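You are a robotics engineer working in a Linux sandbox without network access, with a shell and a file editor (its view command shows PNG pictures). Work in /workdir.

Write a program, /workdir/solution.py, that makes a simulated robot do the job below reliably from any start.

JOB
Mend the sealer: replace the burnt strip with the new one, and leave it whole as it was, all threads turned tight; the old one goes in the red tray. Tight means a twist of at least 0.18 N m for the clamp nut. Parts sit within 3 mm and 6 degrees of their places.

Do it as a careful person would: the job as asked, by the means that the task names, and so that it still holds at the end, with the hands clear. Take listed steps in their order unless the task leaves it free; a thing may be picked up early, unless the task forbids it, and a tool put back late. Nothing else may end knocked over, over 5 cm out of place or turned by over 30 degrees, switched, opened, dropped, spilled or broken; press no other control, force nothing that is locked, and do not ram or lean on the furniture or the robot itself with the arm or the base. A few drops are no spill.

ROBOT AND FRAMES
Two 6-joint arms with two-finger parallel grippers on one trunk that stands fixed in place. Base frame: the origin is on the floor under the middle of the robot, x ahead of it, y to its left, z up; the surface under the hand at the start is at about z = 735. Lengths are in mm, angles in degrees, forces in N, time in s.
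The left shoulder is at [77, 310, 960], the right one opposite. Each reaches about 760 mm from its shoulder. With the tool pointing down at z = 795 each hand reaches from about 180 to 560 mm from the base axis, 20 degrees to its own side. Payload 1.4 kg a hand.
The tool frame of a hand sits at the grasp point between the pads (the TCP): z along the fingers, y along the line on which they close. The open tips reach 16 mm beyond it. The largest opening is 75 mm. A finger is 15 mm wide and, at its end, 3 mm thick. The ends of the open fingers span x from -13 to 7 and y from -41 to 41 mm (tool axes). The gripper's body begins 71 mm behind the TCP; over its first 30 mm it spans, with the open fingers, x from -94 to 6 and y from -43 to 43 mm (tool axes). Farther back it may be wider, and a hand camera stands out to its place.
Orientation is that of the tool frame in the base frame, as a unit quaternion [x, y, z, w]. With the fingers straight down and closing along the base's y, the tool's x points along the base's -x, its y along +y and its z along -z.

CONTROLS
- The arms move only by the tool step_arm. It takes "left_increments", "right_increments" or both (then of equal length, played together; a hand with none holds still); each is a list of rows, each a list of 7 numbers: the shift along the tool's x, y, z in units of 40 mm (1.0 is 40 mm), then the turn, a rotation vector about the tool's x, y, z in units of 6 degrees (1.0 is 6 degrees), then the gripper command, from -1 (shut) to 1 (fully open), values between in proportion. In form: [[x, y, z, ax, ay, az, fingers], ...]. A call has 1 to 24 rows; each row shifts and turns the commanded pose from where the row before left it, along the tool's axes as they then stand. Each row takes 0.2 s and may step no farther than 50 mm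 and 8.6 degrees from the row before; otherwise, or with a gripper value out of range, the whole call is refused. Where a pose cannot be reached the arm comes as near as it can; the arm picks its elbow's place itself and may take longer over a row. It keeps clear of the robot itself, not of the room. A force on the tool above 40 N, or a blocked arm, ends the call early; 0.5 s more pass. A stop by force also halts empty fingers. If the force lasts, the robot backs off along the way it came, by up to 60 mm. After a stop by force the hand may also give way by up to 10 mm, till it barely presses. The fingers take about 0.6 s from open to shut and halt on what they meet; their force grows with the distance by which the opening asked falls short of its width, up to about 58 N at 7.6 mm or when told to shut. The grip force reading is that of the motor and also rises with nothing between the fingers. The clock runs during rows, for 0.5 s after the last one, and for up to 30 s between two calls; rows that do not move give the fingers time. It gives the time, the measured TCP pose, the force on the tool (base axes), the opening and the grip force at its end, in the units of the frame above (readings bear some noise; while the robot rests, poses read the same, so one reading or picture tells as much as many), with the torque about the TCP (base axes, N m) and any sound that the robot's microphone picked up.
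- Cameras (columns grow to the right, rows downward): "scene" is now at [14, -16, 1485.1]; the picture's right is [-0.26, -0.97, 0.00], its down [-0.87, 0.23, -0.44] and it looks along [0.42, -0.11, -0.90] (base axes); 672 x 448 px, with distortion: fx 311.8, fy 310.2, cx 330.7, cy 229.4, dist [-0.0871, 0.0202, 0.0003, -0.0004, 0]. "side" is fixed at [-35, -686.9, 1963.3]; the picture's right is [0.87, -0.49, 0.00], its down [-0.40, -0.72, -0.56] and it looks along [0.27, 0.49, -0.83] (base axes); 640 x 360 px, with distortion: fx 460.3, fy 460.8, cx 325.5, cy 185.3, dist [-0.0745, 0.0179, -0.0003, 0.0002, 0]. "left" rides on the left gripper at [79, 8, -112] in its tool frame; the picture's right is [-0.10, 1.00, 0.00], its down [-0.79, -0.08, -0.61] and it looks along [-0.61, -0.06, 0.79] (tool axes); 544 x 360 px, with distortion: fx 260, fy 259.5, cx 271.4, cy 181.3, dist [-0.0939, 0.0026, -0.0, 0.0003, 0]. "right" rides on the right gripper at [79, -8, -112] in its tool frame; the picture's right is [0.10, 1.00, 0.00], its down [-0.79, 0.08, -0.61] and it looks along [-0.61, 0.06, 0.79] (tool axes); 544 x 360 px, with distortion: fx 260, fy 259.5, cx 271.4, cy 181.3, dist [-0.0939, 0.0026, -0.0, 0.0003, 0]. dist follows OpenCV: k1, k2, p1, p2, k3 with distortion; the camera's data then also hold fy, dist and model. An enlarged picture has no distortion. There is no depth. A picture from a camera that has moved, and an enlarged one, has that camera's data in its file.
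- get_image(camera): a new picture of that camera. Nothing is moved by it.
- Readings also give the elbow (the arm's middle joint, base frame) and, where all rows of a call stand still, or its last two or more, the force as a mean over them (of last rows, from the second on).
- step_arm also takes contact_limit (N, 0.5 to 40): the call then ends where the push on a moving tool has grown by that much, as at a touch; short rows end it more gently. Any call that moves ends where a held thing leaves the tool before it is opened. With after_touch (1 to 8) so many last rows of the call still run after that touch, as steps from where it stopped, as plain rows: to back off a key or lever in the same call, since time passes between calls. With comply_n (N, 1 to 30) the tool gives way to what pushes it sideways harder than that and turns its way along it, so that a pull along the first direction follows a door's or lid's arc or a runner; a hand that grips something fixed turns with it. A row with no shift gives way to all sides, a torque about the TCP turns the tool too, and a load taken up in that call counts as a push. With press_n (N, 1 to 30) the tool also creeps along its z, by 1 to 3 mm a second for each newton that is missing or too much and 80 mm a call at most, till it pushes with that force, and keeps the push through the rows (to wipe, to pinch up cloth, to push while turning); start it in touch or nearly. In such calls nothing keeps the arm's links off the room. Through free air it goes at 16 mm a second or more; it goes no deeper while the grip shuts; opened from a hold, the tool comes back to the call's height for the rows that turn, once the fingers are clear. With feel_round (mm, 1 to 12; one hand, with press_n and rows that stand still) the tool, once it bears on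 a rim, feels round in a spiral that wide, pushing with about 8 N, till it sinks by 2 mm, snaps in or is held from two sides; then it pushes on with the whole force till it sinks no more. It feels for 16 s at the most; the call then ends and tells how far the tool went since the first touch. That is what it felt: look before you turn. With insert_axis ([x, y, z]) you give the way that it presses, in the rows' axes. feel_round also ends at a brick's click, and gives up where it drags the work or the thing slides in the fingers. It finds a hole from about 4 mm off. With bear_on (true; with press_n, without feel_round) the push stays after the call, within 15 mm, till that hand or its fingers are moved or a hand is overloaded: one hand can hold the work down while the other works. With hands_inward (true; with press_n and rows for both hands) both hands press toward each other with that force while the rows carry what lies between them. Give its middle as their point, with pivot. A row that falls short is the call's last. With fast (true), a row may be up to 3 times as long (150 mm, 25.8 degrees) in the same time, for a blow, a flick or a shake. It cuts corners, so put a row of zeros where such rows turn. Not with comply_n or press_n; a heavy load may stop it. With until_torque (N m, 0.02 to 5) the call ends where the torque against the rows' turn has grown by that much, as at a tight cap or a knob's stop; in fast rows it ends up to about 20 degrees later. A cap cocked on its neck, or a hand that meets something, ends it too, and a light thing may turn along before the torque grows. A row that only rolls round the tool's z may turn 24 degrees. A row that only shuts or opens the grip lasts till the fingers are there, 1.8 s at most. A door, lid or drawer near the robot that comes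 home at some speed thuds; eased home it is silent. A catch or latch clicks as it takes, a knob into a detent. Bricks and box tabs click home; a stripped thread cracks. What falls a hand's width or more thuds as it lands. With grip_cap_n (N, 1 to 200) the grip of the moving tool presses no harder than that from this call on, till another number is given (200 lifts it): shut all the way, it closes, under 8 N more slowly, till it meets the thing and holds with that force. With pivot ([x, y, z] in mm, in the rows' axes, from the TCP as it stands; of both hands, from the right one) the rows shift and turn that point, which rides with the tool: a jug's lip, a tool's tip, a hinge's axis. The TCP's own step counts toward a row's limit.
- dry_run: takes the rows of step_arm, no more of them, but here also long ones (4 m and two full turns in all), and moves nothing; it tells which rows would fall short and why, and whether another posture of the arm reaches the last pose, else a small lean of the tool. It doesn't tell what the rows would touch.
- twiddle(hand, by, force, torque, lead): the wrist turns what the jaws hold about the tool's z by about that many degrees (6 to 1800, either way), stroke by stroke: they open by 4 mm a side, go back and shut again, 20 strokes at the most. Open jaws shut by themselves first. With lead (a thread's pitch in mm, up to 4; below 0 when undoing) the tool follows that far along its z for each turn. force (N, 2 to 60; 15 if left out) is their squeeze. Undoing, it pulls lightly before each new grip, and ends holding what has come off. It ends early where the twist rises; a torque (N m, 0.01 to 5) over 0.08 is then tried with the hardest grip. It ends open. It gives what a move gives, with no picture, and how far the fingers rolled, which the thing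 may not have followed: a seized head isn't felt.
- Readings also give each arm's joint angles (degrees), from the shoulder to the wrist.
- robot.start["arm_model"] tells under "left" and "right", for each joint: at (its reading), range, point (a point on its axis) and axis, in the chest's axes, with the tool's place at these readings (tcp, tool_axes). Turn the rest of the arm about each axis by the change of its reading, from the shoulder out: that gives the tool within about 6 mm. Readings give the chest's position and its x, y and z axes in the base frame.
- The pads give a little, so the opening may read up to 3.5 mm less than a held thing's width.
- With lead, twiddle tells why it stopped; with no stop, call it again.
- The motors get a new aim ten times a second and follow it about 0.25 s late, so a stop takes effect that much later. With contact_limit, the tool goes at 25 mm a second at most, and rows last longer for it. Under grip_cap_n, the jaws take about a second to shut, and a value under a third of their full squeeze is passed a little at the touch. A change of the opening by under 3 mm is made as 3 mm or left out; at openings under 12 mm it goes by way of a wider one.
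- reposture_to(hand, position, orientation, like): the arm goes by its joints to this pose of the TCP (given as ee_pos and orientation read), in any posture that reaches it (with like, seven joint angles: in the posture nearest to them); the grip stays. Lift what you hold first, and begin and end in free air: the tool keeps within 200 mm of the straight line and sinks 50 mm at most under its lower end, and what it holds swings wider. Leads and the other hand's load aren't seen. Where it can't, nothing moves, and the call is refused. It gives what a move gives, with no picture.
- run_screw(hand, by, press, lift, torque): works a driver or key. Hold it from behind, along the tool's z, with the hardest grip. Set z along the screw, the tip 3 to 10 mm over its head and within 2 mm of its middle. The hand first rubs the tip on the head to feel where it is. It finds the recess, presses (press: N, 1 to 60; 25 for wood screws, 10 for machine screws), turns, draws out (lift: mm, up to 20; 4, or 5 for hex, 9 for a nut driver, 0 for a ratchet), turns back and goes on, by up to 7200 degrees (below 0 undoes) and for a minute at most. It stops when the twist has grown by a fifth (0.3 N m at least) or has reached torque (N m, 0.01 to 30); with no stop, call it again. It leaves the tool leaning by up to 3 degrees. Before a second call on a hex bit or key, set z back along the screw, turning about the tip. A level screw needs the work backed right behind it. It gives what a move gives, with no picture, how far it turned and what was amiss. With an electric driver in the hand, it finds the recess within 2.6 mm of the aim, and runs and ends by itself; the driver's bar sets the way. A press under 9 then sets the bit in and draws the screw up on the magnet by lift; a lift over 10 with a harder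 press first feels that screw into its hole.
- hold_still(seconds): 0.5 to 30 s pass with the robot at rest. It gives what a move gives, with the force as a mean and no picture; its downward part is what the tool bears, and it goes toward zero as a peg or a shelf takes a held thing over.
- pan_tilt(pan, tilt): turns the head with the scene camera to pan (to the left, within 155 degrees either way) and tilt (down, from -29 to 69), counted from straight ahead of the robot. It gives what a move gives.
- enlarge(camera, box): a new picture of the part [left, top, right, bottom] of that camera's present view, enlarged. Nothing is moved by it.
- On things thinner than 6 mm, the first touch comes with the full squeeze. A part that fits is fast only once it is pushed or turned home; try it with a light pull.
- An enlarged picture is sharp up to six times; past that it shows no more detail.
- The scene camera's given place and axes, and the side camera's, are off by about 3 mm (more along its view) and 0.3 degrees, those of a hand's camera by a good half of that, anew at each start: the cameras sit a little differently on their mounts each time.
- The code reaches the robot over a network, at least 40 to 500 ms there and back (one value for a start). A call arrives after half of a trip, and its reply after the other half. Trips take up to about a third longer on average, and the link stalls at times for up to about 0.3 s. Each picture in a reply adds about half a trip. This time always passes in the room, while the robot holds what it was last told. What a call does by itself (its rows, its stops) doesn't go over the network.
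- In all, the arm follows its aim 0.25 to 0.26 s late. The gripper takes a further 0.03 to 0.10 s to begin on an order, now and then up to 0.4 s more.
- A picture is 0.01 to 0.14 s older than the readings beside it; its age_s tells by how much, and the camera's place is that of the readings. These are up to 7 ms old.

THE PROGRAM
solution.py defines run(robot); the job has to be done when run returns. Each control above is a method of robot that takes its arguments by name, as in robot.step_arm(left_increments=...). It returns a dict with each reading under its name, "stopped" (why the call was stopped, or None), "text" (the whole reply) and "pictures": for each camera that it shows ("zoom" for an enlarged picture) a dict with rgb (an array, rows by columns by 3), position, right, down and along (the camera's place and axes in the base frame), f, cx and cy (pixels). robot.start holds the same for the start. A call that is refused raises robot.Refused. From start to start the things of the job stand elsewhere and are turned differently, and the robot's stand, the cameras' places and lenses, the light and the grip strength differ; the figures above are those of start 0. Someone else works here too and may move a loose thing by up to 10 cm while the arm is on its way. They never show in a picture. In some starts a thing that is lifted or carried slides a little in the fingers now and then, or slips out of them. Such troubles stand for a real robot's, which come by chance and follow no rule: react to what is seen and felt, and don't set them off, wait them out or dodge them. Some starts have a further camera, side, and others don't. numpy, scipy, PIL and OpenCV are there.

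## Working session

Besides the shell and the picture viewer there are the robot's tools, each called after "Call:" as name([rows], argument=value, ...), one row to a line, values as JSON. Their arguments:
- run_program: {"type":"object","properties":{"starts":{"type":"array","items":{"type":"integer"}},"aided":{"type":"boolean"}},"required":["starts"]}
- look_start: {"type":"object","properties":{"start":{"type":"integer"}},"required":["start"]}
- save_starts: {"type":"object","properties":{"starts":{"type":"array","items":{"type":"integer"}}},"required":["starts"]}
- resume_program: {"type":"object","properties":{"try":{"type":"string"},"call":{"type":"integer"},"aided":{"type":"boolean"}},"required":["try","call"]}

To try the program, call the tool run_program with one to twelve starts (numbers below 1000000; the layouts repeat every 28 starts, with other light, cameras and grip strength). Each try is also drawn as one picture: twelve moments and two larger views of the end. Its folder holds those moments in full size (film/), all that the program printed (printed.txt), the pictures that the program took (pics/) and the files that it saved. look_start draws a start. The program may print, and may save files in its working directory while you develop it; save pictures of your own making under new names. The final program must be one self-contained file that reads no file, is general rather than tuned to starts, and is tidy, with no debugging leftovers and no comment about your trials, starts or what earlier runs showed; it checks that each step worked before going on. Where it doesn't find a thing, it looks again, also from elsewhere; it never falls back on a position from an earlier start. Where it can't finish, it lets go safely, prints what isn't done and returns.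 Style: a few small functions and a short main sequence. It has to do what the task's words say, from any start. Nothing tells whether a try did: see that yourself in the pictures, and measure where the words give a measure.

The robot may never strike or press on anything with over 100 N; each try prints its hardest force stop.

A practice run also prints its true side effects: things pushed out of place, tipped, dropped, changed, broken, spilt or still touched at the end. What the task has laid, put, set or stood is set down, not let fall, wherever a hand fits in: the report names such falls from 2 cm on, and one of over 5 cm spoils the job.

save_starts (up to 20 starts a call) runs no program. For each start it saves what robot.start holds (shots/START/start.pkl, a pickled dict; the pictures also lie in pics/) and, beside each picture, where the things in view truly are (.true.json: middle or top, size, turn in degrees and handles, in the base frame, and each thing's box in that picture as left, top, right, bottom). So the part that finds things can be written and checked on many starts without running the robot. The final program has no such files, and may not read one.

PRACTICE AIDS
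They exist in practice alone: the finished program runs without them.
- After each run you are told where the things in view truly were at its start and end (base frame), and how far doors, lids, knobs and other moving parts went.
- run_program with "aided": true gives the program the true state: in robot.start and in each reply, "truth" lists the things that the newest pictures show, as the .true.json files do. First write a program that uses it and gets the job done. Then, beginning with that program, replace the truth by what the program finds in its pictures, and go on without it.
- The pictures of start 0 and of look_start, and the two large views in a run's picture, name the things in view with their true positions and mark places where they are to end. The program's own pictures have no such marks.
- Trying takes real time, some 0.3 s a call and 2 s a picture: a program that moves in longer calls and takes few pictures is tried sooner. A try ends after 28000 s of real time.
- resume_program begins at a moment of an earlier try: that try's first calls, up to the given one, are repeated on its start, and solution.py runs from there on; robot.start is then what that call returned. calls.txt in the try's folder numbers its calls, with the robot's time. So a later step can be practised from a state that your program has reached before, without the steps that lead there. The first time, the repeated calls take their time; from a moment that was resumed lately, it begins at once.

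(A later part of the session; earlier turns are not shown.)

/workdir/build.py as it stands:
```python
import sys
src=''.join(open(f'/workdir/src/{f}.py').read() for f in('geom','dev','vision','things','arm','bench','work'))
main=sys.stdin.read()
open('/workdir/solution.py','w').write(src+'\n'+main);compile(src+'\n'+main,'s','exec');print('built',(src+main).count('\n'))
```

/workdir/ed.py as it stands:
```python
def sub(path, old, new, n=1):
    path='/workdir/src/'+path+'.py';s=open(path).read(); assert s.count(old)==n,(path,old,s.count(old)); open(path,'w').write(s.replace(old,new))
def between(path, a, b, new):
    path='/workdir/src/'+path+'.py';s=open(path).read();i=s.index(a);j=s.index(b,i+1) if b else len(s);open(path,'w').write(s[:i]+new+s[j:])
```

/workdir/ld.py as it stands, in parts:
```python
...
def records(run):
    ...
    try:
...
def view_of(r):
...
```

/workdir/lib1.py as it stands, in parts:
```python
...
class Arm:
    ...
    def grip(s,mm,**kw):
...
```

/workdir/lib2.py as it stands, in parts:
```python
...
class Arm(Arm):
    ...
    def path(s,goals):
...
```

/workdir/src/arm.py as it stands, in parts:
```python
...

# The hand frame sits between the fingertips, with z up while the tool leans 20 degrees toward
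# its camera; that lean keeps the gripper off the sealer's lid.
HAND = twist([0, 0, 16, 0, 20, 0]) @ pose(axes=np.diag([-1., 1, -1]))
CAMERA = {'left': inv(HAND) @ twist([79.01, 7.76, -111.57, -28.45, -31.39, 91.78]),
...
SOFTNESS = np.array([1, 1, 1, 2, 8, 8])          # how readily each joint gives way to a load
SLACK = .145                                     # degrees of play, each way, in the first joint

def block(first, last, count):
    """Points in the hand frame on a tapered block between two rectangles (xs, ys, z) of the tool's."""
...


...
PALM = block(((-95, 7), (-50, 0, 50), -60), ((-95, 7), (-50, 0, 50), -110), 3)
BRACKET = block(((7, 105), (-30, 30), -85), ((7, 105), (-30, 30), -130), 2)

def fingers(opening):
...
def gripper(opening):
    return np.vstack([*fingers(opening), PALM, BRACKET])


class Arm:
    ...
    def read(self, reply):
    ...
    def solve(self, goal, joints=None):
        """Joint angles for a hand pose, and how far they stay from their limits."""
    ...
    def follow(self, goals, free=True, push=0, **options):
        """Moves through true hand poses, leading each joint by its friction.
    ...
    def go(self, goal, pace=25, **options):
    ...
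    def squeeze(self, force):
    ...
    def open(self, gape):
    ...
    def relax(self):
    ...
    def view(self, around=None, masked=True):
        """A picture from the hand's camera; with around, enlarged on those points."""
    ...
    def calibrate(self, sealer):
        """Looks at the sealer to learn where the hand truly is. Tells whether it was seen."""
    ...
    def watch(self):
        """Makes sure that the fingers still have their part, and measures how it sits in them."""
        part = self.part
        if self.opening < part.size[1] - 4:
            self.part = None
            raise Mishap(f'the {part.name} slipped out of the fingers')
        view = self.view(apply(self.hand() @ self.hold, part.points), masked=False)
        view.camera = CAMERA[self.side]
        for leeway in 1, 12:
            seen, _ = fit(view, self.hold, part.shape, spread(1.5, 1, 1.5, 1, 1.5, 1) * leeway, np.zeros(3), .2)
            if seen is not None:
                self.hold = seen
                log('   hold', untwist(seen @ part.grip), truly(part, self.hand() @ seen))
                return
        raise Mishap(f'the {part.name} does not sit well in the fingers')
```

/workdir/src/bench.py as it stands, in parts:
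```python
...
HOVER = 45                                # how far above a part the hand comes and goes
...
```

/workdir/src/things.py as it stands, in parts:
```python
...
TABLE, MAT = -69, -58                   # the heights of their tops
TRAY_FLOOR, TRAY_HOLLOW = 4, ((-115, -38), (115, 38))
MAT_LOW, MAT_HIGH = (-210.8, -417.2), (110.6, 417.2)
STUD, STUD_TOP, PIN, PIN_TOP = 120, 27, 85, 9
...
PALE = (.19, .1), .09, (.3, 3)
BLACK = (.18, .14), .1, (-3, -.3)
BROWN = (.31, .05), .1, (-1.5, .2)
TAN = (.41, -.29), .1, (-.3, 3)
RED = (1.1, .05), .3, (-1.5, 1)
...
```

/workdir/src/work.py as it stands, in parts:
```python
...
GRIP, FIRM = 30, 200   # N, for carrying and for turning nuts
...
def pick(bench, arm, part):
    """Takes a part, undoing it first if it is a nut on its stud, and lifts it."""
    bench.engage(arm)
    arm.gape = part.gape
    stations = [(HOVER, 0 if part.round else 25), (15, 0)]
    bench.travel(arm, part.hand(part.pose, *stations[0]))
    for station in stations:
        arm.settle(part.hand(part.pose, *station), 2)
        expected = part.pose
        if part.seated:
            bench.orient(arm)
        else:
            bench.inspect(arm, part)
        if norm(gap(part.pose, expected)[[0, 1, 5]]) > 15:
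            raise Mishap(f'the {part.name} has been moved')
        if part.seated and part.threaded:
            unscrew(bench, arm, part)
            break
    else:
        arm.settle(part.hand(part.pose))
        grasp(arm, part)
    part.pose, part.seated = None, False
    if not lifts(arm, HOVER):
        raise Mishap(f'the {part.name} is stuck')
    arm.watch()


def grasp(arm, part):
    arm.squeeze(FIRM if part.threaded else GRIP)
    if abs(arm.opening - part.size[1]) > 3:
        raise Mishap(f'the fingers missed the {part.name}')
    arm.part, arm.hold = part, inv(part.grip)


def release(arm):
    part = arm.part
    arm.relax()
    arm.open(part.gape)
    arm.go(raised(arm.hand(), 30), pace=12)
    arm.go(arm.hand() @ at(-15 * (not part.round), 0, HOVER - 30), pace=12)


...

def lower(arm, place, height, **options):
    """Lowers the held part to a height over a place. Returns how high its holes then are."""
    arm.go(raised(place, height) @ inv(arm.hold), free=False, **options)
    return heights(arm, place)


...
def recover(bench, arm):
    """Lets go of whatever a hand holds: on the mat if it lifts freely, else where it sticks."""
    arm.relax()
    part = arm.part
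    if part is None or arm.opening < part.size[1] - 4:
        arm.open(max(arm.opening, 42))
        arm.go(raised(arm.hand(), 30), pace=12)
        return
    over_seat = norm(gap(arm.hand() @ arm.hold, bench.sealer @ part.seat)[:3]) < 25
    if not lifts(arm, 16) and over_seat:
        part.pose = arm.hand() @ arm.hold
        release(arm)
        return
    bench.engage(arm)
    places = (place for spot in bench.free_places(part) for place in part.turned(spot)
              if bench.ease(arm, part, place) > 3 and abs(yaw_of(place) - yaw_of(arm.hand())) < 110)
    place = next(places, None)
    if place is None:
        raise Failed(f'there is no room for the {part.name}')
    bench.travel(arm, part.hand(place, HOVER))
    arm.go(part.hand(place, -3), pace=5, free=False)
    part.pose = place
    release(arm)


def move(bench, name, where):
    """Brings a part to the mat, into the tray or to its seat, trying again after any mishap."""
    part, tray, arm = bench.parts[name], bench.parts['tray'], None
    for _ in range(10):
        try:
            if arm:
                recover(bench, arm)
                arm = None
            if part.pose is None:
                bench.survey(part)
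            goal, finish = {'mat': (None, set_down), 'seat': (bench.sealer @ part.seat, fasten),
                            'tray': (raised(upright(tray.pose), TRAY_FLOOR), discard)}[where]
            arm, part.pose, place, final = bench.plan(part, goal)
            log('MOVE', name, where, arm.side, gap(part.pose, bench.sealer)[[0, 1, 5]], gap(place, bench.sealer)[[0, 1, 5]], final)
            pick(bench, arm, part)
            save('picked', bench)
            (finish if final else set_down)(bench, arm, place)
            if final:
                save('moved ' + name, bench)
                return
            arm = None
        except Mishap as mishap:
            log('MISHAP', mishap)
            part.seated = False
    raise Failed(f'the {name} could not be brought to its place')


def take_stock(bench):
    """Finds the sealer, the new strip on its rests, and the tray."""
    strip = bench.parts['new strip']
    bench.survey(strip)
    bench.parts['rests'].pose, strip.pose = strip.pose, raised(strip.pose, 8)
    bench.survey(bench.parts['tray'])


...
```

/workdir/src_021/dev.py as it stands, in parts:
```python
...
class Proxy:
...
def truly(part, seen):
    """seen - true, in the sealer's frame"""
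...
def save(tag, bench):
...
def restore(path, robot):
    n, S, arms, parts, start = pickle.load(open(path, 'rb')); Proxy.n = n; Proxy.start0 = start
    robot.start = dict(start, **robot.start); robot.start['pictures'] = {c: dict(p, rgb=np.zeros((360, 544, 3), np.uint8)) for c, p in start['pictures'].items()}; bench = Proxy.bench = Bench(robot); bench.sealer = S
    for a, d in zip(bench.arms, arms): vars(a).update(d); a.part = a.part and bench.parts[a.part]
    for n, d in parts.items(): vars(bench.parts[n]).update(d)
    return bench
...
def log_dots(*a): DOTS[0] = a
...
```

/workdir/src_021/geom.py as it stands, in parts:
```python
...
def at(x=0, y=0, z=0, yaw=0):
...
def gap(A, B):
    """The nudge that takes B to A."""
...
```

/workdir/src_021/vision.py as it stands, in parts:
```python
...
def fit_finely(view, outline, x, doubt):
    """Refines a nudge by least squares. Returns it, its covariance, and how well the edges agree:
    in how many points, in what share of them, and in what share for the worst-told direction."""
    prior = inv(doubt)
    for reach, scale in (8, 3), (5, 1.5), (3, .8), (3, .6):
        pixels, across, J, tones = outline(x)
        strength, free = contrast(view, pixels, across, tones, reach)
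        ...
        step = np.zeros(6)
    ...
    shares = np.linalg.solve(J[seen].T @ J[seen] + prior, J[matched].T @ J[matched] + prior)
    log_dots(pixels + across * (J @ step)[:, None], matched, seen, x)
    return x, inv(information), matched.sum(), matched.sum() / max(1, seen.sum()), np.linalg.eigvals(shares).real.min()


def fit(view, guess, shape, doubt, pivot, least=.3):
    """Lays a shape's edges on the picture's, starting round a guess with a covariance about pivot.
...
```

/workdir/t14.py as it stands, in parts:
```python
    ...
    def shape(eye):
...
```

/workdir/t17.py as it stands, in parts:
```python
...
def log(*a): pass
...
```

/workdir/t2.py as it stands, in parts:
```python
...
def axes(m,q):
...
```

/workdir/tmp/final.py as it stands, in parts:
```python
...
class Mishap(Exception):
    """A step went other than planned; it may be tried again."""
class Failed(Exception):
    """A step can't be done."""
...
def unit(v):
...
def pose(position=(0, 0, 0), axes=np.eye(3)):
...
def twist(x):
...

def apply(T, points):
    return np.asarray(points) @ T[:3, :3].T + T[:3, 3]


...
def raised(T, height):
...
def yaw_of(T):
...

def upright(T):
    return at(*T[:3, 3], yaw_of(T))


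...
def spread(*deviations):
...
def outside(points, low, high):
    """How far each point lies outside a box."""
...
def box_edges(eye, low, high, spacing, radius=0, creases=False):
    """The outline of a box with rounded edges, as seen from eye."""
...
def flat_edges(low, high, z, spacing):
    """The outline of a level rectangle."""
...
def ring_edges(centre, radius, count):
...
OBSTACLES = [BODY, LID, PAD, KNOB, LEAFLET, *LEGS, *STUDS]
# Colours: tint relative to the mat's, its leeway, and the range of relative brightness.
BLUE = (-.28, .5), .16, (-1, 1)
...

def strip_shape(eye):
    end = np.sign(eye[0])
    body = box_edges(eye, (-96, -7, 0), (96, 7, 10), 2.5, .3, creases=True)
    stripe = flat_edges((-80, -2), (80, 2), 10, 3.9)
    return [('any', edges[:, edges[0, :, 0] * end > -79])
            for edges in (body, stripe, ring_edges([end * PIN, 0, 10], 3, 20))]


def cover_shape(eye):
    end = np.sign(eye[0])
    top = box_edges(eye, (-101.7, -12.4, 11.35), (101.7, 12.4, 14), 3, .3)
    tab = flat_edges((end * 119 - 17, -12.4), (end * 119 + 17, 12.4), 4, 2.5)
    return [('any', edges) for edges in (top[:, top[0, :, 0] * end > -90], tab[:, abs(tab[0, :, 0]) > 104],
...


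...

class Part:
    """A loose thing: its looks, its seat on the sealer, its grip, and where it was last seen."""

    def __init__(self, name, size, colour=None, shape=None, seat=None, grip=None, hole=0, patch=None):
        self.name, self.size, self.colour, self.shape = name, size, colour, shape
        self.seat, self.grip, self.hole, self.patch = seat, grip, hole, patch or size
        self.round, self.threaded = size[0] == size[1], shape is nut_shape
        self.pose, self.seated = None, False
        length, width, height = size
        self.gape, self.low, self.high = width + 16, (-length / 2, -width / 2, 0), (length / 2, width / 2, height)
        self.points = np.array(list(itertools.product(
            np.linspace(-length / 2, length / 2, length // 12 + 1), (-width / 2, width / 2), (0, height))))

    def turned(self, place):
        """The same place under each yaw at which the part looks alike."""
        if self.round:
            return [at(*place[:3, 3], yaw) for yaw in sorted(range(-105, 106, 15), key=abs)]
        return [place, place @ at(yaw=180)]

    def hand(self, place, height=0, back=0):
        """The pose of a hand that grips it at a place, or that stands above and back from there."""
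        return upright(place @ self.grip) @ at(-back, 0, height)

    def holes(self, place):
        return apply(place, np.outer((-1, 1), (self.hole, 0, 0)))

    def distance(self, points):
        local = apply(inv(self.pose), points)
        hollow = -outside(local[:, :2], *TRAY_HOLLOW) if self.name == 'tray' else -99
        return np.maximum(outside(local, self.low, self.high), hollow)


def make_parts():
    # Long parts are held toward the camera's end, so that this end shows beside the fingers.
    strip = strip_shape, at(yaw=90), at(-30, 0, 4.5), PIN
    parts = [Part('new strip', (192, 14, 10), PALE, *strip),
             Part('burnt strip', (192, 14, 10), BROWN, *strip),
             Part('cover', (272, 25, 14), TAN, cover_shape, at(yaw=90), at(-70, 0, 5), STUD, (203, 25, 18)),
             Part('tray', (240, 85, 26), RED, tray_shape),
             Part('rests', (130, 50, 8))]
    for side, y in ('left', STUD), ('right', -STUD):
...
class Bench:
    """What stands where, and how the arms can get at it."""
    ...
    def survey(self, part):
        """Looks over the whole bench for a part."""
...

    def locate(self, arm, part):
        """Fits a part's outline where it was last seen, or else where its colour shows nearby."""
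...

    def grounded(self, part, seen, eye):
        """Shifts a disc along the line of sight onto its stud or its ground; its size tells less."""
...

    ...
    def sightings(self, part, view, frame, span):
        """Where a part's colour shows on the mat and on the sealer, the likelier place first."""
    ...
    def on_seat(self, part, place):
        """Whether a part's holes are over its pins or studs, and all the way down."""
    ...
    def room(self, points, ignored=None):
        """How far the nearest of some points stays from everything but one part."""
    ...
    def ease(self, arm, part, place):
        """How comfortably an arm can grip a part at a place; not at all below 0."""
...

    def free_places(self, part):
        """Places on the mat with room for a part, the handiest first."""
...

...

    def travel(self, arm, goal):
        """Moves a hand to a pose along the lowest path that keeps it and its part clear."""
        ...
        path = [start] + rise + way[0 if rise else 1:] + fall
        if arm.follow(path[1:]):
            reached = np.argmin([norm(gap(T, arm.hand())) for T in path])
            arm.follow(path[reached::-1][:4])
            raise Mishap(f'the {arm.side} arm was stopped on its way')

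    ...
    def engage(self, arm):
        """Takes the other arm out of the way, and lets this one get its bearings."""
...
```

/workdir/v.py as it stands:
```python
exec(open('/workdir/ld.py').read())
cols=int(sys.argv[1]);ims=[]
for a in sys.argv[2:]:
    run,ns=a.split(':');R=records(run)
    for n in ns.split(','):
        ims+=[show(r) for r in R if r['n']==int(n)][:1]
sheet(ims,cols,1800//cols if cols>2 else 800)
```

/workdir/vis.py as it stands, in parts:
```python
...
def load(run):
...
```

```bash
cd /workdir && for s in 781 102; do echo == $s; awk '/CHECKPOINT moved burnt strip/{f=1} f' runs/023_start$s/log.txt | grep -v settle | cut -c1-210 | head -48; done
```

```text
== 781
[316 525] CHECKPOINT moved burnt strip call 316
[316 525] MOVE new strip seat right [-132.5  -273.76   90.  ] [ 0.  0. 90.] True
[319 532]    look [ 0.36 -1.08  0.38  0.51 -0.11 -0.  ] tip [-131.51 -329.78    0.04] sd [0.65 1.28 0.6 ]
[320 532]    found new strip [-135.81 -270.66  -49.16    1.1     1.14   90.  ] False ERR [-0.19 -0.9   0.84] yaw 0.0 TRUE [-135. -270.  -50.] yaw -90.0 tilt 0 slid 0.0
[322 535]    look [ 0.13 -0.79 -0.4   0.15  0.26  0.01] tip [-135.75 -302.2   -30.09] sd [0.58 1.09 0.6 ]
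[323 535]    found new strip [-135.71 -269.86  -49.75    1.04    0.62   89.98] False ERR [-0.13 -0.12  0.25] yaw -0.0 TRUE [-135. -270.  -50.] yaw -90.0 tilt 0 slid 0.0
[325 538]    squeeze 13.3
[326 540]    pull [-0.17 -0.47 44.66] [-0.5 -0.8 -1.8] 13.3
[327 540]    hold [-0.75  0.53  0.16  0.57  0.79 -0.11] ERR [-0.34 -0.8  -0.44] yaw -0.1 TRUE [-136. -270.   -6.] yaw -90.0 tilt 0
[327 540] CHECKPOINT picked call 327
[328 544] STOP stopped in row 9 (right hand): the held thing left the tool; the commanded pose is now the measured one ['clock: 543.6', "right joints allow a turn about the tool's z of: [210.0, -30.0]", 'stoppe
[329 545] MISHAP the right arm was stopped on its way
[336 553]    search new strip [(array([ -94.38, -207.83,   90.  ]), 0.68), (array([68.06, 33.88, 98.  ]), 0.25)]
[336 553]    surveyed new strip [ -94.38 -207.83  -58.      0.      0.     90.  ] ERR [ 2. -1. -2.] yaw -1.0 TRUE [ -96. -207.  -56.] yaw -89.0 tilt 1
[336 553] FAILED the new strip is out of reach
[336 553] END 6
== 102
[316 576] CHECKPOINT moved burnt strip call 316
[316 576] MOVE new strip seat right [-133.93 -276.03  -90.  ] [  40.08 -299.99 -100.  ] False
[319 588]    FIT sealer_shape BAD 42 42 1.0
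[319 588]    FIT sealer_shape BAD 42 42 1.0
[320 588]    found new strip [-133.9  -270.96  -50.07   -0.44   -0.33  -89.97] False ERR [ 1.04 -0.88 -0.07] yaw 0.0 TRUE [-135. -270.  -50.] yaw -90.0 tilt 0 slid 0.0
[322 591]    FIT sealer_shape BAD 31 31 1.0
[322 591]    FIT sealer_shape BAD 31 31 1.0
[323 591]    found new strip [-133.58 -270.39  -49.4    -0.66   -0.3   -90.02] False ERR [ 1.37 -0.31  0.6 ] yaw -0.0 TRUE [-135. -270.  -50.] yaw -90.0 tilt 0 slid 0.0
[327 598]    squeeze 13.0
[328 601]    pull [ 1.1  -0.19 46.72] [-1.2 -0.4 -3. ] 13.0
[329 601]    hold [ 0.89  0.33 -0.14  0.72  0.25  0.01] ERR [ 1.2  -0.46 -0.45] yaw -0.0 TRUE [-135. -270.   -4.] yaw -90.0 tilt 0
[329 601] CHECKPOINT picked call 329
[331 604]    FIT sealer_shape BAD 34 34 1.0
[331 604]    FIT sealer_shape BAD 34 34 1.0
[332 604]    hold [ 0.8   0.29 -0.15  0.73  0.52  0.03] ERR [ 0.58  0.8  -0.29] yaw 0.3 TRUE [  38. -300.  -12.] yaw -100.0 tilt 1
[334 608]    down [ 0.22 -0.03 -0.33  0.18  0.13 -0.15] [-2.  -0.4  3.3]
[339 613]    FIT sealer_shape BAD 32 32 1.0
[339 613]    FIT sealer_shape BAD 32 32 1.0
[340 613]    found new strip [  38.61 -300.12  -56.98   -0.53    0.21 -100.41] False ERR [0.57 0.88 1.02] yaw -0.4 TRUE [  38. -301.  -58.] yaw -100.0 tilt 0 slid 0.0
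[340 613] MOVE new strip seat right [  38.61 -300.12   79.59] [ 0.  0. 90.] True
[342 621]    look [ 0.51 -1.31 -1.92  0.29 -0.42 -0.08] tip [  30.89 -355.     -7.11] sd [0.75 0.5  0.71]
[343 621]    found new strip [  37.34 -300.9   -59.1     0.67    0.56   79.5 ] False ERR [-0.66  0.08 -1.1 ] yaw -0.5 TRUE [  38. -301.  -58.] yaw -100.0 tilt 0 slid 0.0
[346 625]    FIT sealer_shape BAD 37 37 1.0
[346 625]    FIT sealer_shape BAD 37 37 1.0
[347 625]    found new strip [  37.78 -301.06  -59.17    0.78    0.69   79.47] False ERR [-0.21 -0.08 -1.17] yaw -0.5 TRUE [  38. -301.  -58.] yaw -100.0 tilt 0 slid 0.0
[350 631]    squeeze 13.0
[351 634]    pull [ 0.7  -0.37 43.99] [ 0.8 -0.1 -1.9] 13.0
[352 634]    hold [ 0.23  0.3  -1.54  0.75  0.33  0.07] ERR [ 0.18 -0.73 -0.56] yaw 0.4 TRUE [  38. -301.  -15.] yaw -101.0 tilt 0
[352 634] CHECKPOINT picked call 352
[353 636] STOP stopped in row 4 (right hand): the held thing left the tool; the commanded pose is now the measured one ['clock: 635.5', "right joints allow a turn about the tool's z of: [230.0, 0.0]", 'stopped 
[354 637] MISHAP the right arm was stopped on its way
[361 645]    search new strip [(array([  28.08, -321.99,   80.  ]), 0.69), (array([  60.04, -149.98,  150.  ]), 0.21)]
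[361 645]    surveyed new strip [  28.08 -321.99  -58.      0.      0.     80.  ] ERR [ 0. -5. -2.] yaw -1.0 TRUE [  28. -317.  -56.] yaw -99.0 tilt 90
[361 645] MOVE new strip seat right [  28.08 -321.99 -100.  ] [  40.08 -299.99 -100.  ] False
[364 655]    FIT sealer_shape BAD 35 35 1.0
[364 655]    FIT sealer_shape BAD 35 35 1.0
[365 655]    FIT strip_shape BAD 162 329 0.15
[365 655]    search new strip [(array([  30.08, -319.99,   80.  ]), 0.73), (array([-101.89, -452.03,    0.  ]), 0.0)]
[366 655]    FIT strip_shape BAD 202 329 0.15
[370 664]    search new strip [(array([  28.08, -321.99,   80.  ]), 0.7), (array([  60.04, -149.98,  150.  ]), 0.21)]
[370 664]    surveyed new strip [  28.08 -321.99  -58.     -0.     -0.   -100.  ] ERR [ 0. -5. -2.] yaw -1.0 TRUE [  28. -317.  -56.] yaw -99.0 tilt 90
[370 664] MISHAP the new strip was not where it had been
[373 669] MOVE new strip seat right [  28.08 -321.99 -100.  ] [  40.08 -299.99 -100.  ] False
[375 676]    FIT sealer_shape BAD 34 34 1.0
[375 676]    FIT sealer_shape BAD 34 34 1.0
[376 676]    FIT strip_shape BAD 169 329 0.11
[376 676]    search new strip [(array([  30.08, -319.99,   80.  ]), 0.71), (array([-101.89, -452.03,    0.  ]), 0.0)]
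[377 676]    FIT strip_shape BAD 206 329 0.24
```

```bash
cd /workdir && grep -h "held thing" runs/023_start781/log.txt runs/023_start102/log.txt runs/021_start58/log.txt | cut -c1-700; sed -n '325,330p' runs/023_start781/calls.txt | cut -c1-200; python3 build.py <<'EOF'
def run(robot):
    robot=Proxy(robot);bench=restore('/workdir/runs/023_start781/ck_327.pkl',robot);arm=bench.arms[1];part=arm.part
    arm.squeeze(FIRM)
    place=bench.sealer@part.seat
    try:
        for k in range(2):
            bench.travel(arm, raised(place, HOVER) @ inv(arm.hold)); arm.watch()
            bench.travel(arm, raised(bench.parts['rests'].pose, HOVER+8) @ inv(arm.hold)); arm.watch()
    except Mishap as m: print(m, k)
    print(open('log.txt').read()[:1500])
EOF
```

```text
[328 544] STOP stopped in row 9 (right hand): the held thing left the tool; the commanded pose is now the measured one ['clock: 543.6', "right joints allow a turn about the tool's z of: [210.0, -30.0]", 'stopped in row 9 (right hand): the held thing left the tool; the commanded pose is now the measured one']
[353 636] STOP stopped in row 4 (right hand): the held thing left the tool; the commanded pose is now the measured one ['clock: 635.5', "right joints allow a turn about the tool's z of: [230.0, 0.0]", 'stopped in row 4 (right hand): the held thing left the tool; the commanded pose is now the measured one']
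[318 620] STOP stopped in row 1 (left hand): the held thing left the tool; the commanded pose is now the measured one ['clock: 620.1', "left joints allow a turn about the tool's z of: [60.0, -10.0]", 'stopped in row 1 (left hand): the held thing left the tool; the commanded pose is now the measured one']
325 538.2 s step_arm
326 540.5 s step_arm
327 540.6 s enlarge
328 543.6 s step_arm
329 545.1 s step_arm
330 546.0 s step_arm
built 1247
```

Call:
resume_program(try="023_start781", call=327, aided=true)

```text
start 781: the program ran to its end; ended at 546 s after 3 calls; force stops 0; side effects: none; picture: runs/024_start781/film.png
truly, at the start (base frame, mm): new strip middle [360.0, -320.0, 759.0], turned -90.0 degrees; strip cover middle [495.0, -50.0, 811.0], turned -90.0 degrees; clamp collar middle [495.0, 70.0, 813.0], turned -90.0 degrees; clamp collar middle [495.0, -170.0, 813.0], turned -90.0 degrees; clamp nut middle [495.0, 70.0, 826.0], turned -90.0 degrees; clamp nut middle [495.0, -170.0, 826.0], turned -90.0 degrees; red tray top [465.0, 280.0, 750.0], turned -90.0 degrees; scrap tray middle [465.0, 280.0, 759.0], turned -90.0 degrees; green work board middle [445.0, -50.0, 744.0], turned -90.0 degrees; bag sealer middle [512.0, -50.0, 810.0], turned -90.0 degrees
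truly, at the end (base frame, mm): new strip middle [398.0, -257.0, 753.0], turned -91.0 degrees; strip cover middle [396.0, -52.0, 753.0], turned -90.0 degrees; clamp collar middle [435.0, 149.0, 751.0], turned 0.0 degrees; clamp collar middle [435.0, -248.0, 751.0], turned -180.0 degrees; clamp nut middle [494.0, 151.0, 753.0], turned 0.0 degrees; clamp nut middle [496.0, -252.0, 753.0], turned 165.0 degrees; burnt strip middle [464.0, 282.0, 755.0], turned 0.0 degrees; red tray top [465.0, 280.0, 750.0], turned -90.0 degrees; green work board middle [445.0, -50.0, 744.0], turned -90.0 degrees; bag sealer middle [512.0, -50.0, 810.0], turned -90.0 degrees; scrap tray middle [465.0, 280.0, 759.0], turned -90.0 degrees; sealer leaflet middle [720.0, -50.0, 868.0], turned -90.0 degrees
the right arm was stopped on its way 0
[328 542]    squeeze 12.9
[329 544] STOP stopped in row 9 (right hand): the held thing left the tool; the commanded pose is now the measured one ['clock: 544.0', "right joints allow a turn about the tool's z of: [210.0, -30.0]", 'stopped in row 9 (right hand): the held thing left the tool; the commanded pose is now the measured one']
```

```bash
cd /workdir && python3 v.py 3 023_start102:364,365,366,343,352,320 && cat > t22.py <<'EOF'
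exec(open('/workdir/ld.py').read())
class Fake:
    def __init__(s,n): s.start=pickle.load(open(f'../shots/{n}/start.pkl','rb'))
b=Bench(Fake(0))
for a in b.arms:
    print(a.side,a.range.tolist()); T=a.end@inv(HAND)
    print(apply(inv(T),a.points)); print(a.axes@T[:3,:3])
EOF
python3 t22.py
```

```text
left [[-148.0, 173.0], [-88.0, 118.0], [20.0, 175.0], [-88.0, 88.0], [2.0, 178.0], [-118.0, 118.0]]
[[ 207.19 -154.29   70.29]
 [ 190.11 -143.45   29.5 ]
 [ 172.4  -129.41 -233.58]
 [ -43.59    0.67 -240.27]
 [ -77.86   20.33 -166.27]
 [ -44.03   -0.07 -130.97]]
[[-0.   -0.01  1.  ]
 [ 0.52  0.86  0.01]
 [ 0.52  0.86  0.01]
 [ 0.52  0.86  0.01]
 [-0.86  0.52  0.  ]
 [ 0.   -0.   -1.  ]]
right [[-148.0, 173.0], [-88.0, 118.0], [20.0, 175.0], [-88.0, 88.0], [2.0, 178.0], [-118.0, 118.0]]
[[ 197.59  170.51   71.86]
 [ 181.26  158.7    31.04]
 [ 163.73  142.83 -231.94]
 [ -43.53   -0.67 -240.35]
 [ -76.48  -22.52 -166.28]
 [ -43.98   -0.06 -131.05]]
[[ 0.   -0.01 -1.  ]
 [-0.57  0.82 -0.01]
 [-0.57  0.82 -0.01]
 [-0.57  0.82 -0.01]
 [ 0.82  0.57  0.  ]
 [ 0.    0.    1.  ]]
```

View /workdir/tmp/a.png

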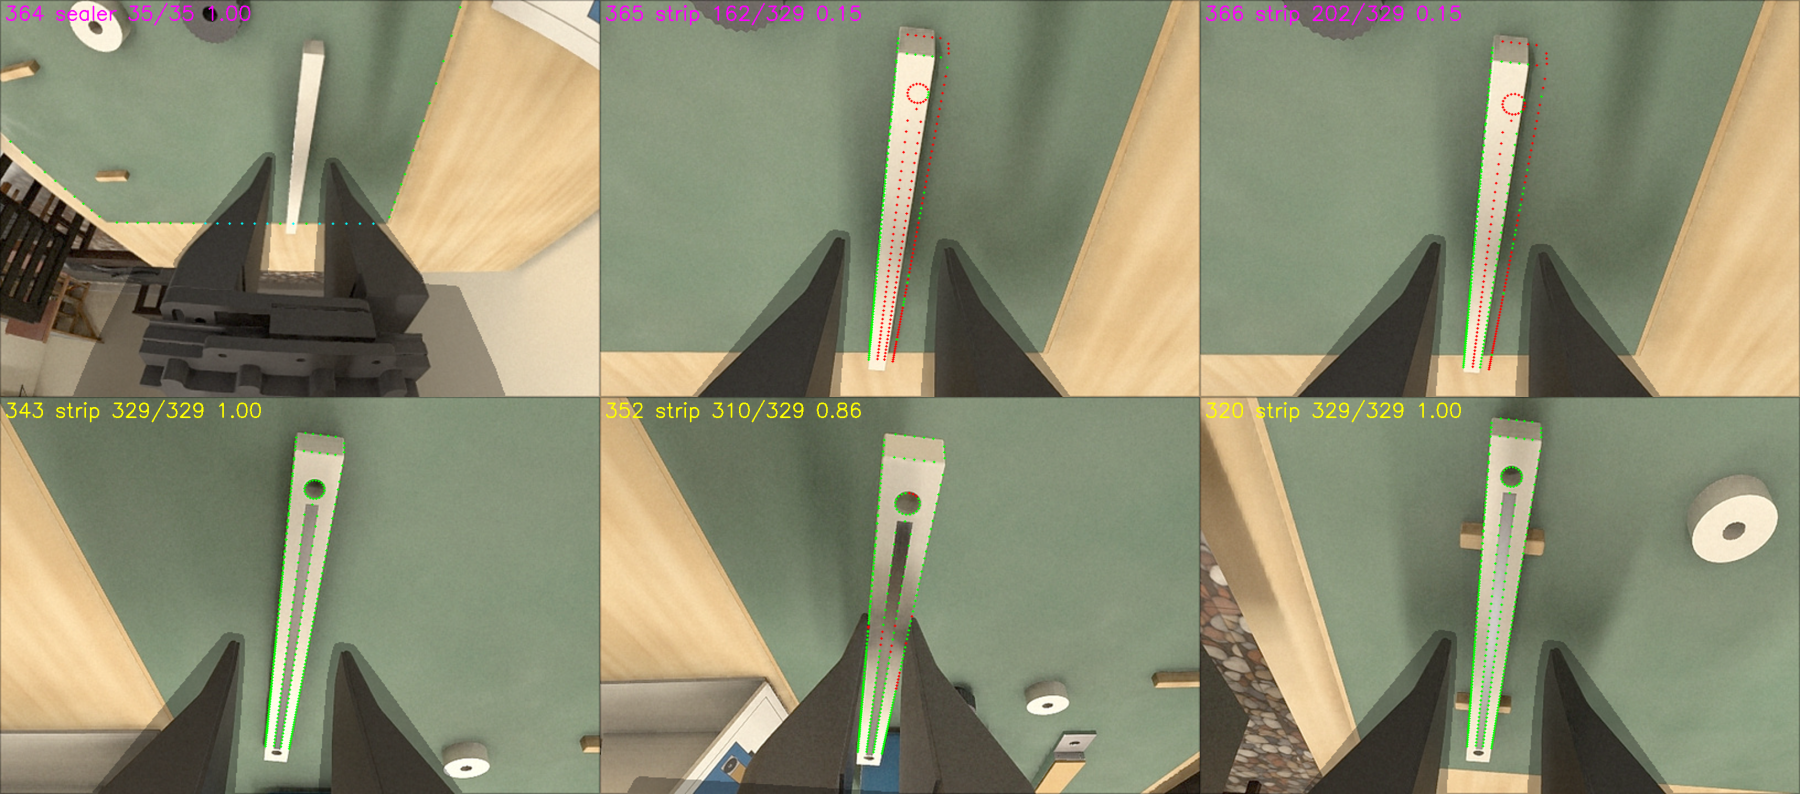

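```bash
cd /workdir && cp -r src src_023 && cat > t23.py <<'EOF'
exec(open('/workdir/ld.py').read())
r=[r for r in records('023_start102') if r['n']==320][0];v=view_of(r);print(v.rgb.shape)
k=v.rgb.shape[1]/600
for u,w in ((1461,523),(1544,530),(1543,543),(1456,693),(1510,698),(1510,704)):
    p=np.array([(u-1200)*k,(w-397)*k]);d=v.camera[:3,:3]@np.r_[(p-v.centre)/v.focal,1];o=v.camera[:3,3]
    z=r['result'][2,3];print(apply(inv(r['result']),o+d*(z-o[2])/d[2]))
EOF
python3 t23.py; python3 - <<'EOF'
exec(open('ed.py').read())
sub('geom','''def upright(T):''','''def roll_of(T):
    """By how many degrees a thing lies turned about its x axis, in quarter turns."""
    return 90 * round(np.degrees(np.arctan2(T[2, 1], T[2, 2])) / 90)


def upright(T):''')
sub('geom','''def apply(T, points):''','''def tilt(roll=0, pitch=0):
    return twist([0, 0, 0, 0, pitch, 0]) @ twist([0, 0, 0, roll, 0, 0])


def apply(T, points):''')
# marks must show
sub('vision','''    log_dots(pixels + across * (J @ step)[:, None], matched, seen, x)
    return x, inv(information), matched.sum(), matched.sum() / max(1, seen.sum()), np.linalg.eigvals(shares).real.min()
''','''    share = min((matched[kind].sum() + .1) / (seen[kind].sum() + .1) for kind in (seen, tones == 'mark'))
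    log_dots(pixels + across * (J @ step)[:, None], matched, seen, x)
    return x, inv(information), matched.sum(), share, np.linalg.eigvals(shares).real.min()
''')
between('things','def strip_shape(eye):','def cover_shape','''def strip_shape(eye):
    """Its marks tell which way up it lies: the top has a stripe and holes, the underside only holes."""
    end, facing = np.sign(eye[0]), unit(eye[1:] - [0, 5])[1]
    sets = [('any', box_edges(eye, (-96, -7, 0), (96, 7, 10), 2.5, .3, creases=True))]
    if abs(facing) > .3:
        sets.append(('mark', ring_edges([end * PIN, 0, 10 * (facing > 0)], 3, 20)))
    if facing > .3:
        sets.append(('mark', flat_edges((-80, -2), (80, 2), 10, 3.9)))
    return [(tone, edges[:, edges[0, :, 0] * end > -79]) for tone, edges in sets]


''')
between('things','class Part:',None,'''class Part:
    """A loose thing: its looks, its seat on the sealer, its grips, and where it was last seen."""

    def __init__(self, name, size, colour=None, shape=None, seat=None, grips=(None,), hole=0, patch=None):
        self.name, self.size, self.colour, self.shape = name, size, colour, shape
        self.seat, self.grips, self.grip, self.hole, self.patch = seat, grips, grips[0], hole, patch or size
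        self.round, self.threaded = size[0] == size[1], shape is nut_shape
        self.rolls = (0, 180, 90, -90) if shape is strip_shape else (0,)
        self.pose, self.seated = None, False
        length, width, height = size
        self.gape, self.low, self.high = width + 16, (-length / 2, -width / 2, 0), (length / 2, width / 2, height)
        self.points = np.array(list(itertools.product(
            np.linspace(-length / 2, length / 2, length // 12 + 1), (-width / 2, width / 2), (0, height))))

    def turned(self, place):
        """The same place under each yaw at which the part looks alike."""
        if self.round:
            return [at(*place[:3, 3], yaw) for yaw in sorted(range(-105, 106, 15), key=abs)]
        return [place, place @ at(yaw=180)]

    def tipped(self, place, angle):
        """A place turned about the part's length, with the lowest edge as high as before."""
        middle = at(z=self.size[2] / 2)
        other = place @ middle @ tilt(angle) @ inv(middle)
        return raised(other, apply(place, self.points)[:, 2].min() - apply(other, self.points)[:, 2].min())

    def hand(self, place, height=0, back=0):
        """The pose of a hand that grips it at a place, or that stands above and back from there.

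        The hand follows a clear slope. On a part that is to be tipped over, the tool does not lean."""
        slope = 5 * round(np.degrees(np.arcsin(-place[2, 0])) / 5) * (not self.round)
        over = upright(place @ self.grip) @ at(-back, 0, height)
        return over @ tilt(pitch=slope + LEAN * bool(roll_of(place)))

    def held(self, place):
        """Its pose in the frame of a hand that has gripped it at a place."""
        return tilt(roll_of(place), -LEAN * bool(roll_of(place))) @ inv(self.grip)

    def holes(self, place):
        return apply(place, np.outer((-1, 1), (self.hole, 0, 0)))

    def distance(self, points):
        local = apply(inv(self.pose), points)
        hollow = -outside(local[:, :2], *TRAY_HOLLOW) if self.name == 'tray' else -99
        return np.maximum(outside(local, self.low, self.high), hollow)


def make_parts():
    # Long parts are best held toward the camera's end, so that this end shows beside the fingers.
    strip = strip_shape, at(yaw=90), [at(x, 0, 4.5) for x in (-30, -55, 0, -80, 30)], PIN
    cover = cover_shape, at(yaw=90), [at(x, 0, 5) for x in (-70, -35, 0, 35)], STUD
    parts = [Part('new strip', (192, 14, 10), PALE, *strip),
             Part('burnt strip', (192, 14, 10), BROWN, *strip),
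             Part('cover', (272, 25, 14), TAN, *cover, patch=(203, 25, 18)),
             Part('tray', (240, 85, 26), RED, tray_shape)]
    for side, y in ('left', STUD), ('right', -STUD):
        parts += [Part(side + ' collar', (26, 26, 11), PALE, collar_shape, at(0, y, 4), [at(z=4.5)]),
                  Part(side + ' nut', (26, 26, 15), BLACK, nut_shape, at(0, y, 15), [at(z=6)]),
                  Part(side + ' rest', (18, 32, 8))]
    return {part.name: part for part in parts}
''')
sub('things','''# Colours: tint''','''LEAN = 20  # degrees by which the tool leans toward its camera, which keeps the gripper off the lid
# Colours: tint''')
sub('arm','''# The hand frame sits between the fingertips, with z up while the tool leans 20 degrees toward
# its camera; that lean keeps the gripper off the sealer's lid.
HAND = twist([0, 0, 16, 0, 20, 0])''','''# The hand frame sits between the fingertips, with z up while the tool leans.
HAND = twist([0, 0, 16, 0, LEAN, 0])''')
sub('arm','''BRACKET = block(''','''WRIST = block(((-88, 0), (-44, 44), -150), ((-88, 0), (-44, 44), -250), 3)
BRACKET = block(''')
sub('arm','PALM, BRACKET])','PALM, WRIST, BRACKET])')
sub('arm','''        if self.opening < part.size[1] - 4:
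''','''        if self.opening < EMPTY:
''')
sub('arm','''SLACK = .145 ''','''EMPTY = 5                                        # mm of opening under which the fingers hold nothing
SLACK = .145 ''')
between('bench','    def locate(self, arm, part):','    def grounded(','''    def guesses(self, arm, part):
        """Where to look for a part, and how widely: where it was, and where its colour shows nearby."""
        yield part.pose, spread(3, 3, 2, 1, 1, 1.5)
        near = pose(np.r_[part.pose[:2, 3], self.sealer[2, 3]], self.sealer[:3, :3])
        for guess in self.sightings(part, arm.wide, near, (130, 130)):
            yield guess, spread(8, 8, 4, 1.5, 1.5, 3)
        if not part.round:
            yield part.pose, spread(10, 10, 18, 9, 9, 3)

    def locate(self, arm, part):
        """Fits a part's outline, lying as it did or else any other way up. Tells whether it fits."""
        arm.calibrate(self.sealer)
        for roll in sorted(part.rolls, key=lambda roll: (roll - roll_of(part.pose)) % 360 > 0):
            for guess, doubt in self.guesses(arm, part):
                guess = part.tipped(guess, roll - roll_of(guess))
                seen, blur = fit(arm.view(apply(guess, part.points)), guess, part.shape, doubt, guess[:3, 3])
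                if seen is not None and np.diag(blur)[:2].max() < 4:
                    part.pose = self.grounded(part, seen, arm.wide.camera[:3, 3]) if part.round else seen
                    part.seated = part.seat is not None and self.on_seat(part, part.pose)
                    log('   found', part.name, gap(part.pose, self.sealer)[:3], round(yaw_of(seen)), roll_of(seen), round(np.degrees(np.arcsin(seen[2, 0]))), part.seated, truly(part, part.pose))
                    return True
        return False

''')
between('bench','    def free_places(self, part):','    def travel(','''    def free_places(self, part, yaws=range(50, 131, 10)):
        """Places on the mat with room for a part, the handiest first."""
        best = (0, 200 * np.sign(part.seat[1, 3]), 0) if part.round else (-100, 0, 90)
        grid = itertools.product(range(-180, 81, 20), range(-380, 381, 20), [0] if part.round else yaws)
        for x, y, yaw in sorted(grid, key=lambda spot: norm(np.subtract(spot, best) * [1, 1, 5])):
            points = apply(at(x, y, MAT, yaw), part.points)
            if (outside(points[:, :2], MAT_LOW, MAT_HIGH).max() < 0 and
                    self.room(apply(self.sealer, points), part) > 28):
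                yield self.sealer @ at(x, y, MAT, yaw)

    def choose_grip(self, part):
        """Gives a part the first of its grips that a hand can get at, and tells whether it is the usual one."""
        for part.grip in part.grips:
            if any(self.ease(arm, part, place) > 3 for arm in self.arms for place in part.turned(part.pose)):
                return part.grip is part.grips[0]
        raise Failed(f'there is no getting at the {part.name}')

    def plan(self, part, goal):
        """A route to the goal; to a free place if there is no goal, or if no one grip gets there."""
        onward = self.choose_grip(part) and goal is not None
        if onward:
            route = self.route(part, part.pose, goal)
            if route[0] > 0:
                return *route[1:], True
        for place in self.free_places(part):
            route = self.route(part, part.pose, place)
            if route[0] > 1 and (not onward or self.route(part, place, goal)[0] > 3):
                return *route[1:], goal is None
        raise Failed(f'the {part.name} is out of reach')

''')
sub('work',"norm(gap(part.pose, expected)[[0, 1, 5]]) > 15","norm(gap(part.pose, expected)) > 15")
between('work','def grasp(arm, part):','def release(','''def grasp(arm, part):
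    arm.squeeze(FIRM if part.threaded else GRIP)
    if abs(arm.opening - part.size[2 if roll_of(part.pose) % 180 else 1]) > 2.8:
        raise Mishap(f'the fingers missed the {part.name}')
    arm.part, arm.hold = part, part.held(part.pose)


''')
sub('work','''def lower(arm, place''','''def find_top(bench, arm, strip):
    """Looks from one side at a strip that lies on edge, to see whether its top faces that way."""
    posts = {side: strip.hand(strip.pose, HOVER + 15, 25) @ at(0, 100 * side) for side in (-1, 1)}
    side = max(posts, key=lambda side: min(bench.room(apply(posts[side], gripper(strip.gape))),
                                           arm.solve(posts[side])[1]))
    bench.engage(arm)
    bench.travel(arm, posts[side])
    arm.calibrate(bench.sealer)
    guess = strip.tipped(strip.pose, -90 * side - roll_of(strip.pose))
    seen, _ = fit(arm.view(apply(guess, strip.points)), guess, strip.shape, spread(4, 4, 4, 2, 2, 2), guess[:3, 3])
    strip.pose = strip.tipped(guess, 180) if seen is None else guess
    log('   top', side, seen is not None)


def tipping_hands(bench, arm):
    """Poses in which a hand has its strip stand on an edge, leaning past its balance toward upright."""
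    strip, roll = arm.part, roll_of(arm.hold)
    angles = (117, -117) if abs(roll) == 180 else (roll * 42 / 90,)
    for spot in bench.free_places(strip, range(0, 180, 30)):
        for place, angle in itertools.product(strip.turned(spot), angles):
            hand = strip.tipped(place, angle) @ inv(arm.hold)
            points = apply(hand, gripper(20))
            if (abs(yaw_of(place) - yaw_of(arm.hand())) < 150 and bench.room(points) > 12 and
                    min(arm.solve(raised(hand, z))[1] for z in (0, HOVER)) > 12):
                yield hand


def tip_over(bench, arm, strip):
    """Takes a strip that lies on edge or on its back, and lays it over onto its next face."""
    if roll_of(strip.pose) % 180:
        find_top(bench, arm, strip)
    pick(bench, arm, strip)
    hand = next(tipping_hands(bench, arm), None)
    if hand is None:
        raise Failed(f'there is no room to turn the {strip.name} over')
    log('   tip at', gap(hand, bench.sealer)[:3], round(yaw_of(hand)), hand[:3, 2])
    bench.travel(arm, raised(hand, HOVER))
    arm.calibrate(bench.sealer)
    arm.go(raised(hand, 12), pace=12)
    arm.go(raised(hand, -3), pace=4, free=False)
    log('   tipped', gap(arm.hand(), hand), arm.force)
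    arm.relax()
    arm.open(arm.opening + 7)
    arm.go(arm.hand() @ at(-10, 0, 30), pace=5, free=False)
    arm.go(raised(arm.hand(), HOVER), pace=12)


def lower(arm, place''')
sub('work',"if part is None or arm.opening < part.size[1] - 4:","if part is None or arm.opening < EMPTY:")
sub('work','''    bench.travel(arm, part.hand(place, HOVER))
    arm.go(part.hand(place, -3), pace=5, free=False)
    part.pose = place
''','''    part.pose = part.tipped(place, roll_of(arm.hold))
    bench.travel(arm, part.hand(part.pose, HOVER))
    arm.go(part.hand(part.pose, -3), pace=5, free=False)
''')
between('work','def move(bench','def take_stock','''def move(bench, name, where):
    """Brings a part to the mat, into the tray or to its seat, trying again after any mishap."""
    part, tray, arm = bench.parts[name], bench.parts['tray'], None
    for _ in range(15):
        try:
            if arm:
                recover(bench, arm)
                arm = None
            if part.pose is None:
                bench.survey(part)
            goal, finish = {'mat': (None, set_down), 'seat': (bench.sealer @ part.seat, fasten),
                            'tray': (raised(upright(tray.pose), TRAY_FLOOR), discard)}[where]
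            arm, part.pose, place, final = bench.plan(part, None if roll_of(part.pose) else goal)
            log('MOVE', name, where, arm.side, gap(part.pose, bench.sealer)[:2], round(yaw_of(part.pose)), roll_of(part.pose), gap(place, bench.sealer)[[0, 1, 5]], final, part.grip[0, 3])
            if roll_of(part.pose):
                tip_over(bench, arm, part)
            else:
                pick(bench, arm, part)
                save('picked', bench)
                (finish if final else set_down)(bench, arm, place)
                if final:
                    save('moved ' + name, bench)
                    return
            arm = None
        except Mishap as mishap:
            log('MISHAP', mishap)
            part.seated = False
    raise Failed(f'the {name} could not be brought to its place')


''')
sub('work',"""    bench.parts['rests'].pose, strip.pose = strip.pose, raised(strip.pose, 8)
""","""    bench.parts['left rest'].pose, bench.parts['right rest'].pose = strip.pose @ at(50), strip.pose @ at(-50)
    strip.pose = raised(strip.pose, 8)
""")
sub('bench',"""        if arm.follow(path[1:]):
""","""        stopped = arm.follow(path[1:])
        if stopped:
""")
sub('bench',"was stopped on its way')","was stopped on its way: {stopped}')")
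sub('dev',"    for n, d in parts.items(): vars(bench.parts[n]).update(d)","""    if 'rests' in parts:
        T = parts.pop('rests')['pose']; bench.parts['left rest'].pose, bench.parts['right rest'].pose = T @ at(50), T @ at(-50)
    for n, d in parts.items(): vars(bench.parts[n]).update(d)""")
EOF
cat t17.py t18.py
```

```text
(358, 544, 3)
[-60.65 -14.59   0.5 ]
[-61.12  13.98   0.54]
[-55.74  14.54   0.49]
[ 42.62 -14.48  -0.38]
[43.36 13.91 -0.35]
[49.07 14.55 -0.4 ]
exec(open('/workdir/ld.py').read())
import glob,collections
DRAW=False
def log(*a): pass
LAST=[None]
def log_fit2(view, pixels, matched, seen, weakest, guess, shape, doubt, pivot, result, good): LAST[0]=dict(dots=(pixels,matched,seen),score=(matched.sum(),seen.sum(),weakest),good=good,result=result)
def aug(rgb,gain,blur=0,cast=(1,1,1)):
    lin=(rgb/255.)**2.2*np.array(cast)*gain
    if blur: lin=cv2.GaussianBlur(lin,(0,0),blur)
    return np.clip(255*lin**(1/2.2)+np.random.default_rng(0).normal(0,2,rgb.shape),0,255).astype(np.uint8)
def refit(r,*a):
    rgb=cv2.imdecode(r['jpg'],1)
    if a: rgb=aug(rgb,*a)
    v=View(dict(r['picture'],rgb=rgb),r['camera']);v.free=cv2.imdecode(r['free'],0).astype(np.float32)
    LAST[0]=dict(dots=(np.zeros((0,2)),[],[]),score=(0,1,0),good=False,result=r['guess'])
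    fit(v,r['guess'],globals()[r['shape']],r['doubt'],r['pivot'],.1 if r['shape']=='sealer_shape' else .2 if r['held'] else .3)
    return dict(r,**LAST[0],jpg=cv2.imencode('.jpg',rgb)[1])
def moved(a,b): return norm(apply(a['result']@inv(b['result']),a['pivot'])-a['pivot'])
if __name__=='__main__':
  bad=[]
  for s in (2,3,4,6,7,10,17,20):
    R=[r for r in records(f'020_start{s}') if not r['good']];R=R[::4] if s==2 else R
    out=[refit(r) for r in R]
    print(s,len(R),'still bad',[(r['n'],r['shape'][:4],int(r['score'][0]),int(r['score'][1]),round(float(r['score'][2]),2)) for r in out if not r['good']])
    print('   now good',[(r['n'],r['shape'][:4],int(r['score'][0]),round(float(moved(r,dict(result=r['guess']))),1)) for r in out if r['good']])
exec(open('/workdir/t17.py').read().split("if __name__")[0])
import pickle
if not os.path.exists('first.pkl'):
    F=[]
    for s in (2,3,4,6,7,8,10,16,17,20,23):
        R=records(f'020_start{s}');R=[r for r in R if r['shape']=='sealer_shape' and r['side']!='scene' and 25<r['doubt'][2,2]<2000]
        F+=[dict(r,run=s) for r in R[:6]]
    pickle.dump(F,open('first.pkl','wb'))
F=pickle.load(open('first.pkl','rb'));rng=np.random.default_rng(1);ims=[];tot=np.zeros(3)
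for r in F:
    ref=refit(r)
    if not ref['good']: print(r['run'],r['n'],'no ref',ref['score']);ims.append(show(ref));continue
    res=[]
    for k in range(10):
        x=rng.multivariate_normal(np.zeros(6),r['doubt']/2.5*1.5);p=r['pivot']
        o=refit(dict(r,guess=pose(p)@twist(x)@pose(-p)@ref['result']))
        res.append(0 if not o['good'] else 1 if moved(o,ref)<4 else 2)
        if res[-1]!=1 and len(ims)<9 and res.count(1)==len(res)-1: ims.append(show(o))
    tot+=np.bincount(res,minlength=3);print(r['run'],r['n'],r['side'],''.join(map(str,res)),end=' | ')
print('\nrejected/ok/false',tot,np.diag(F[0]['doubt'])**.5);sheet(ims[:9])
```

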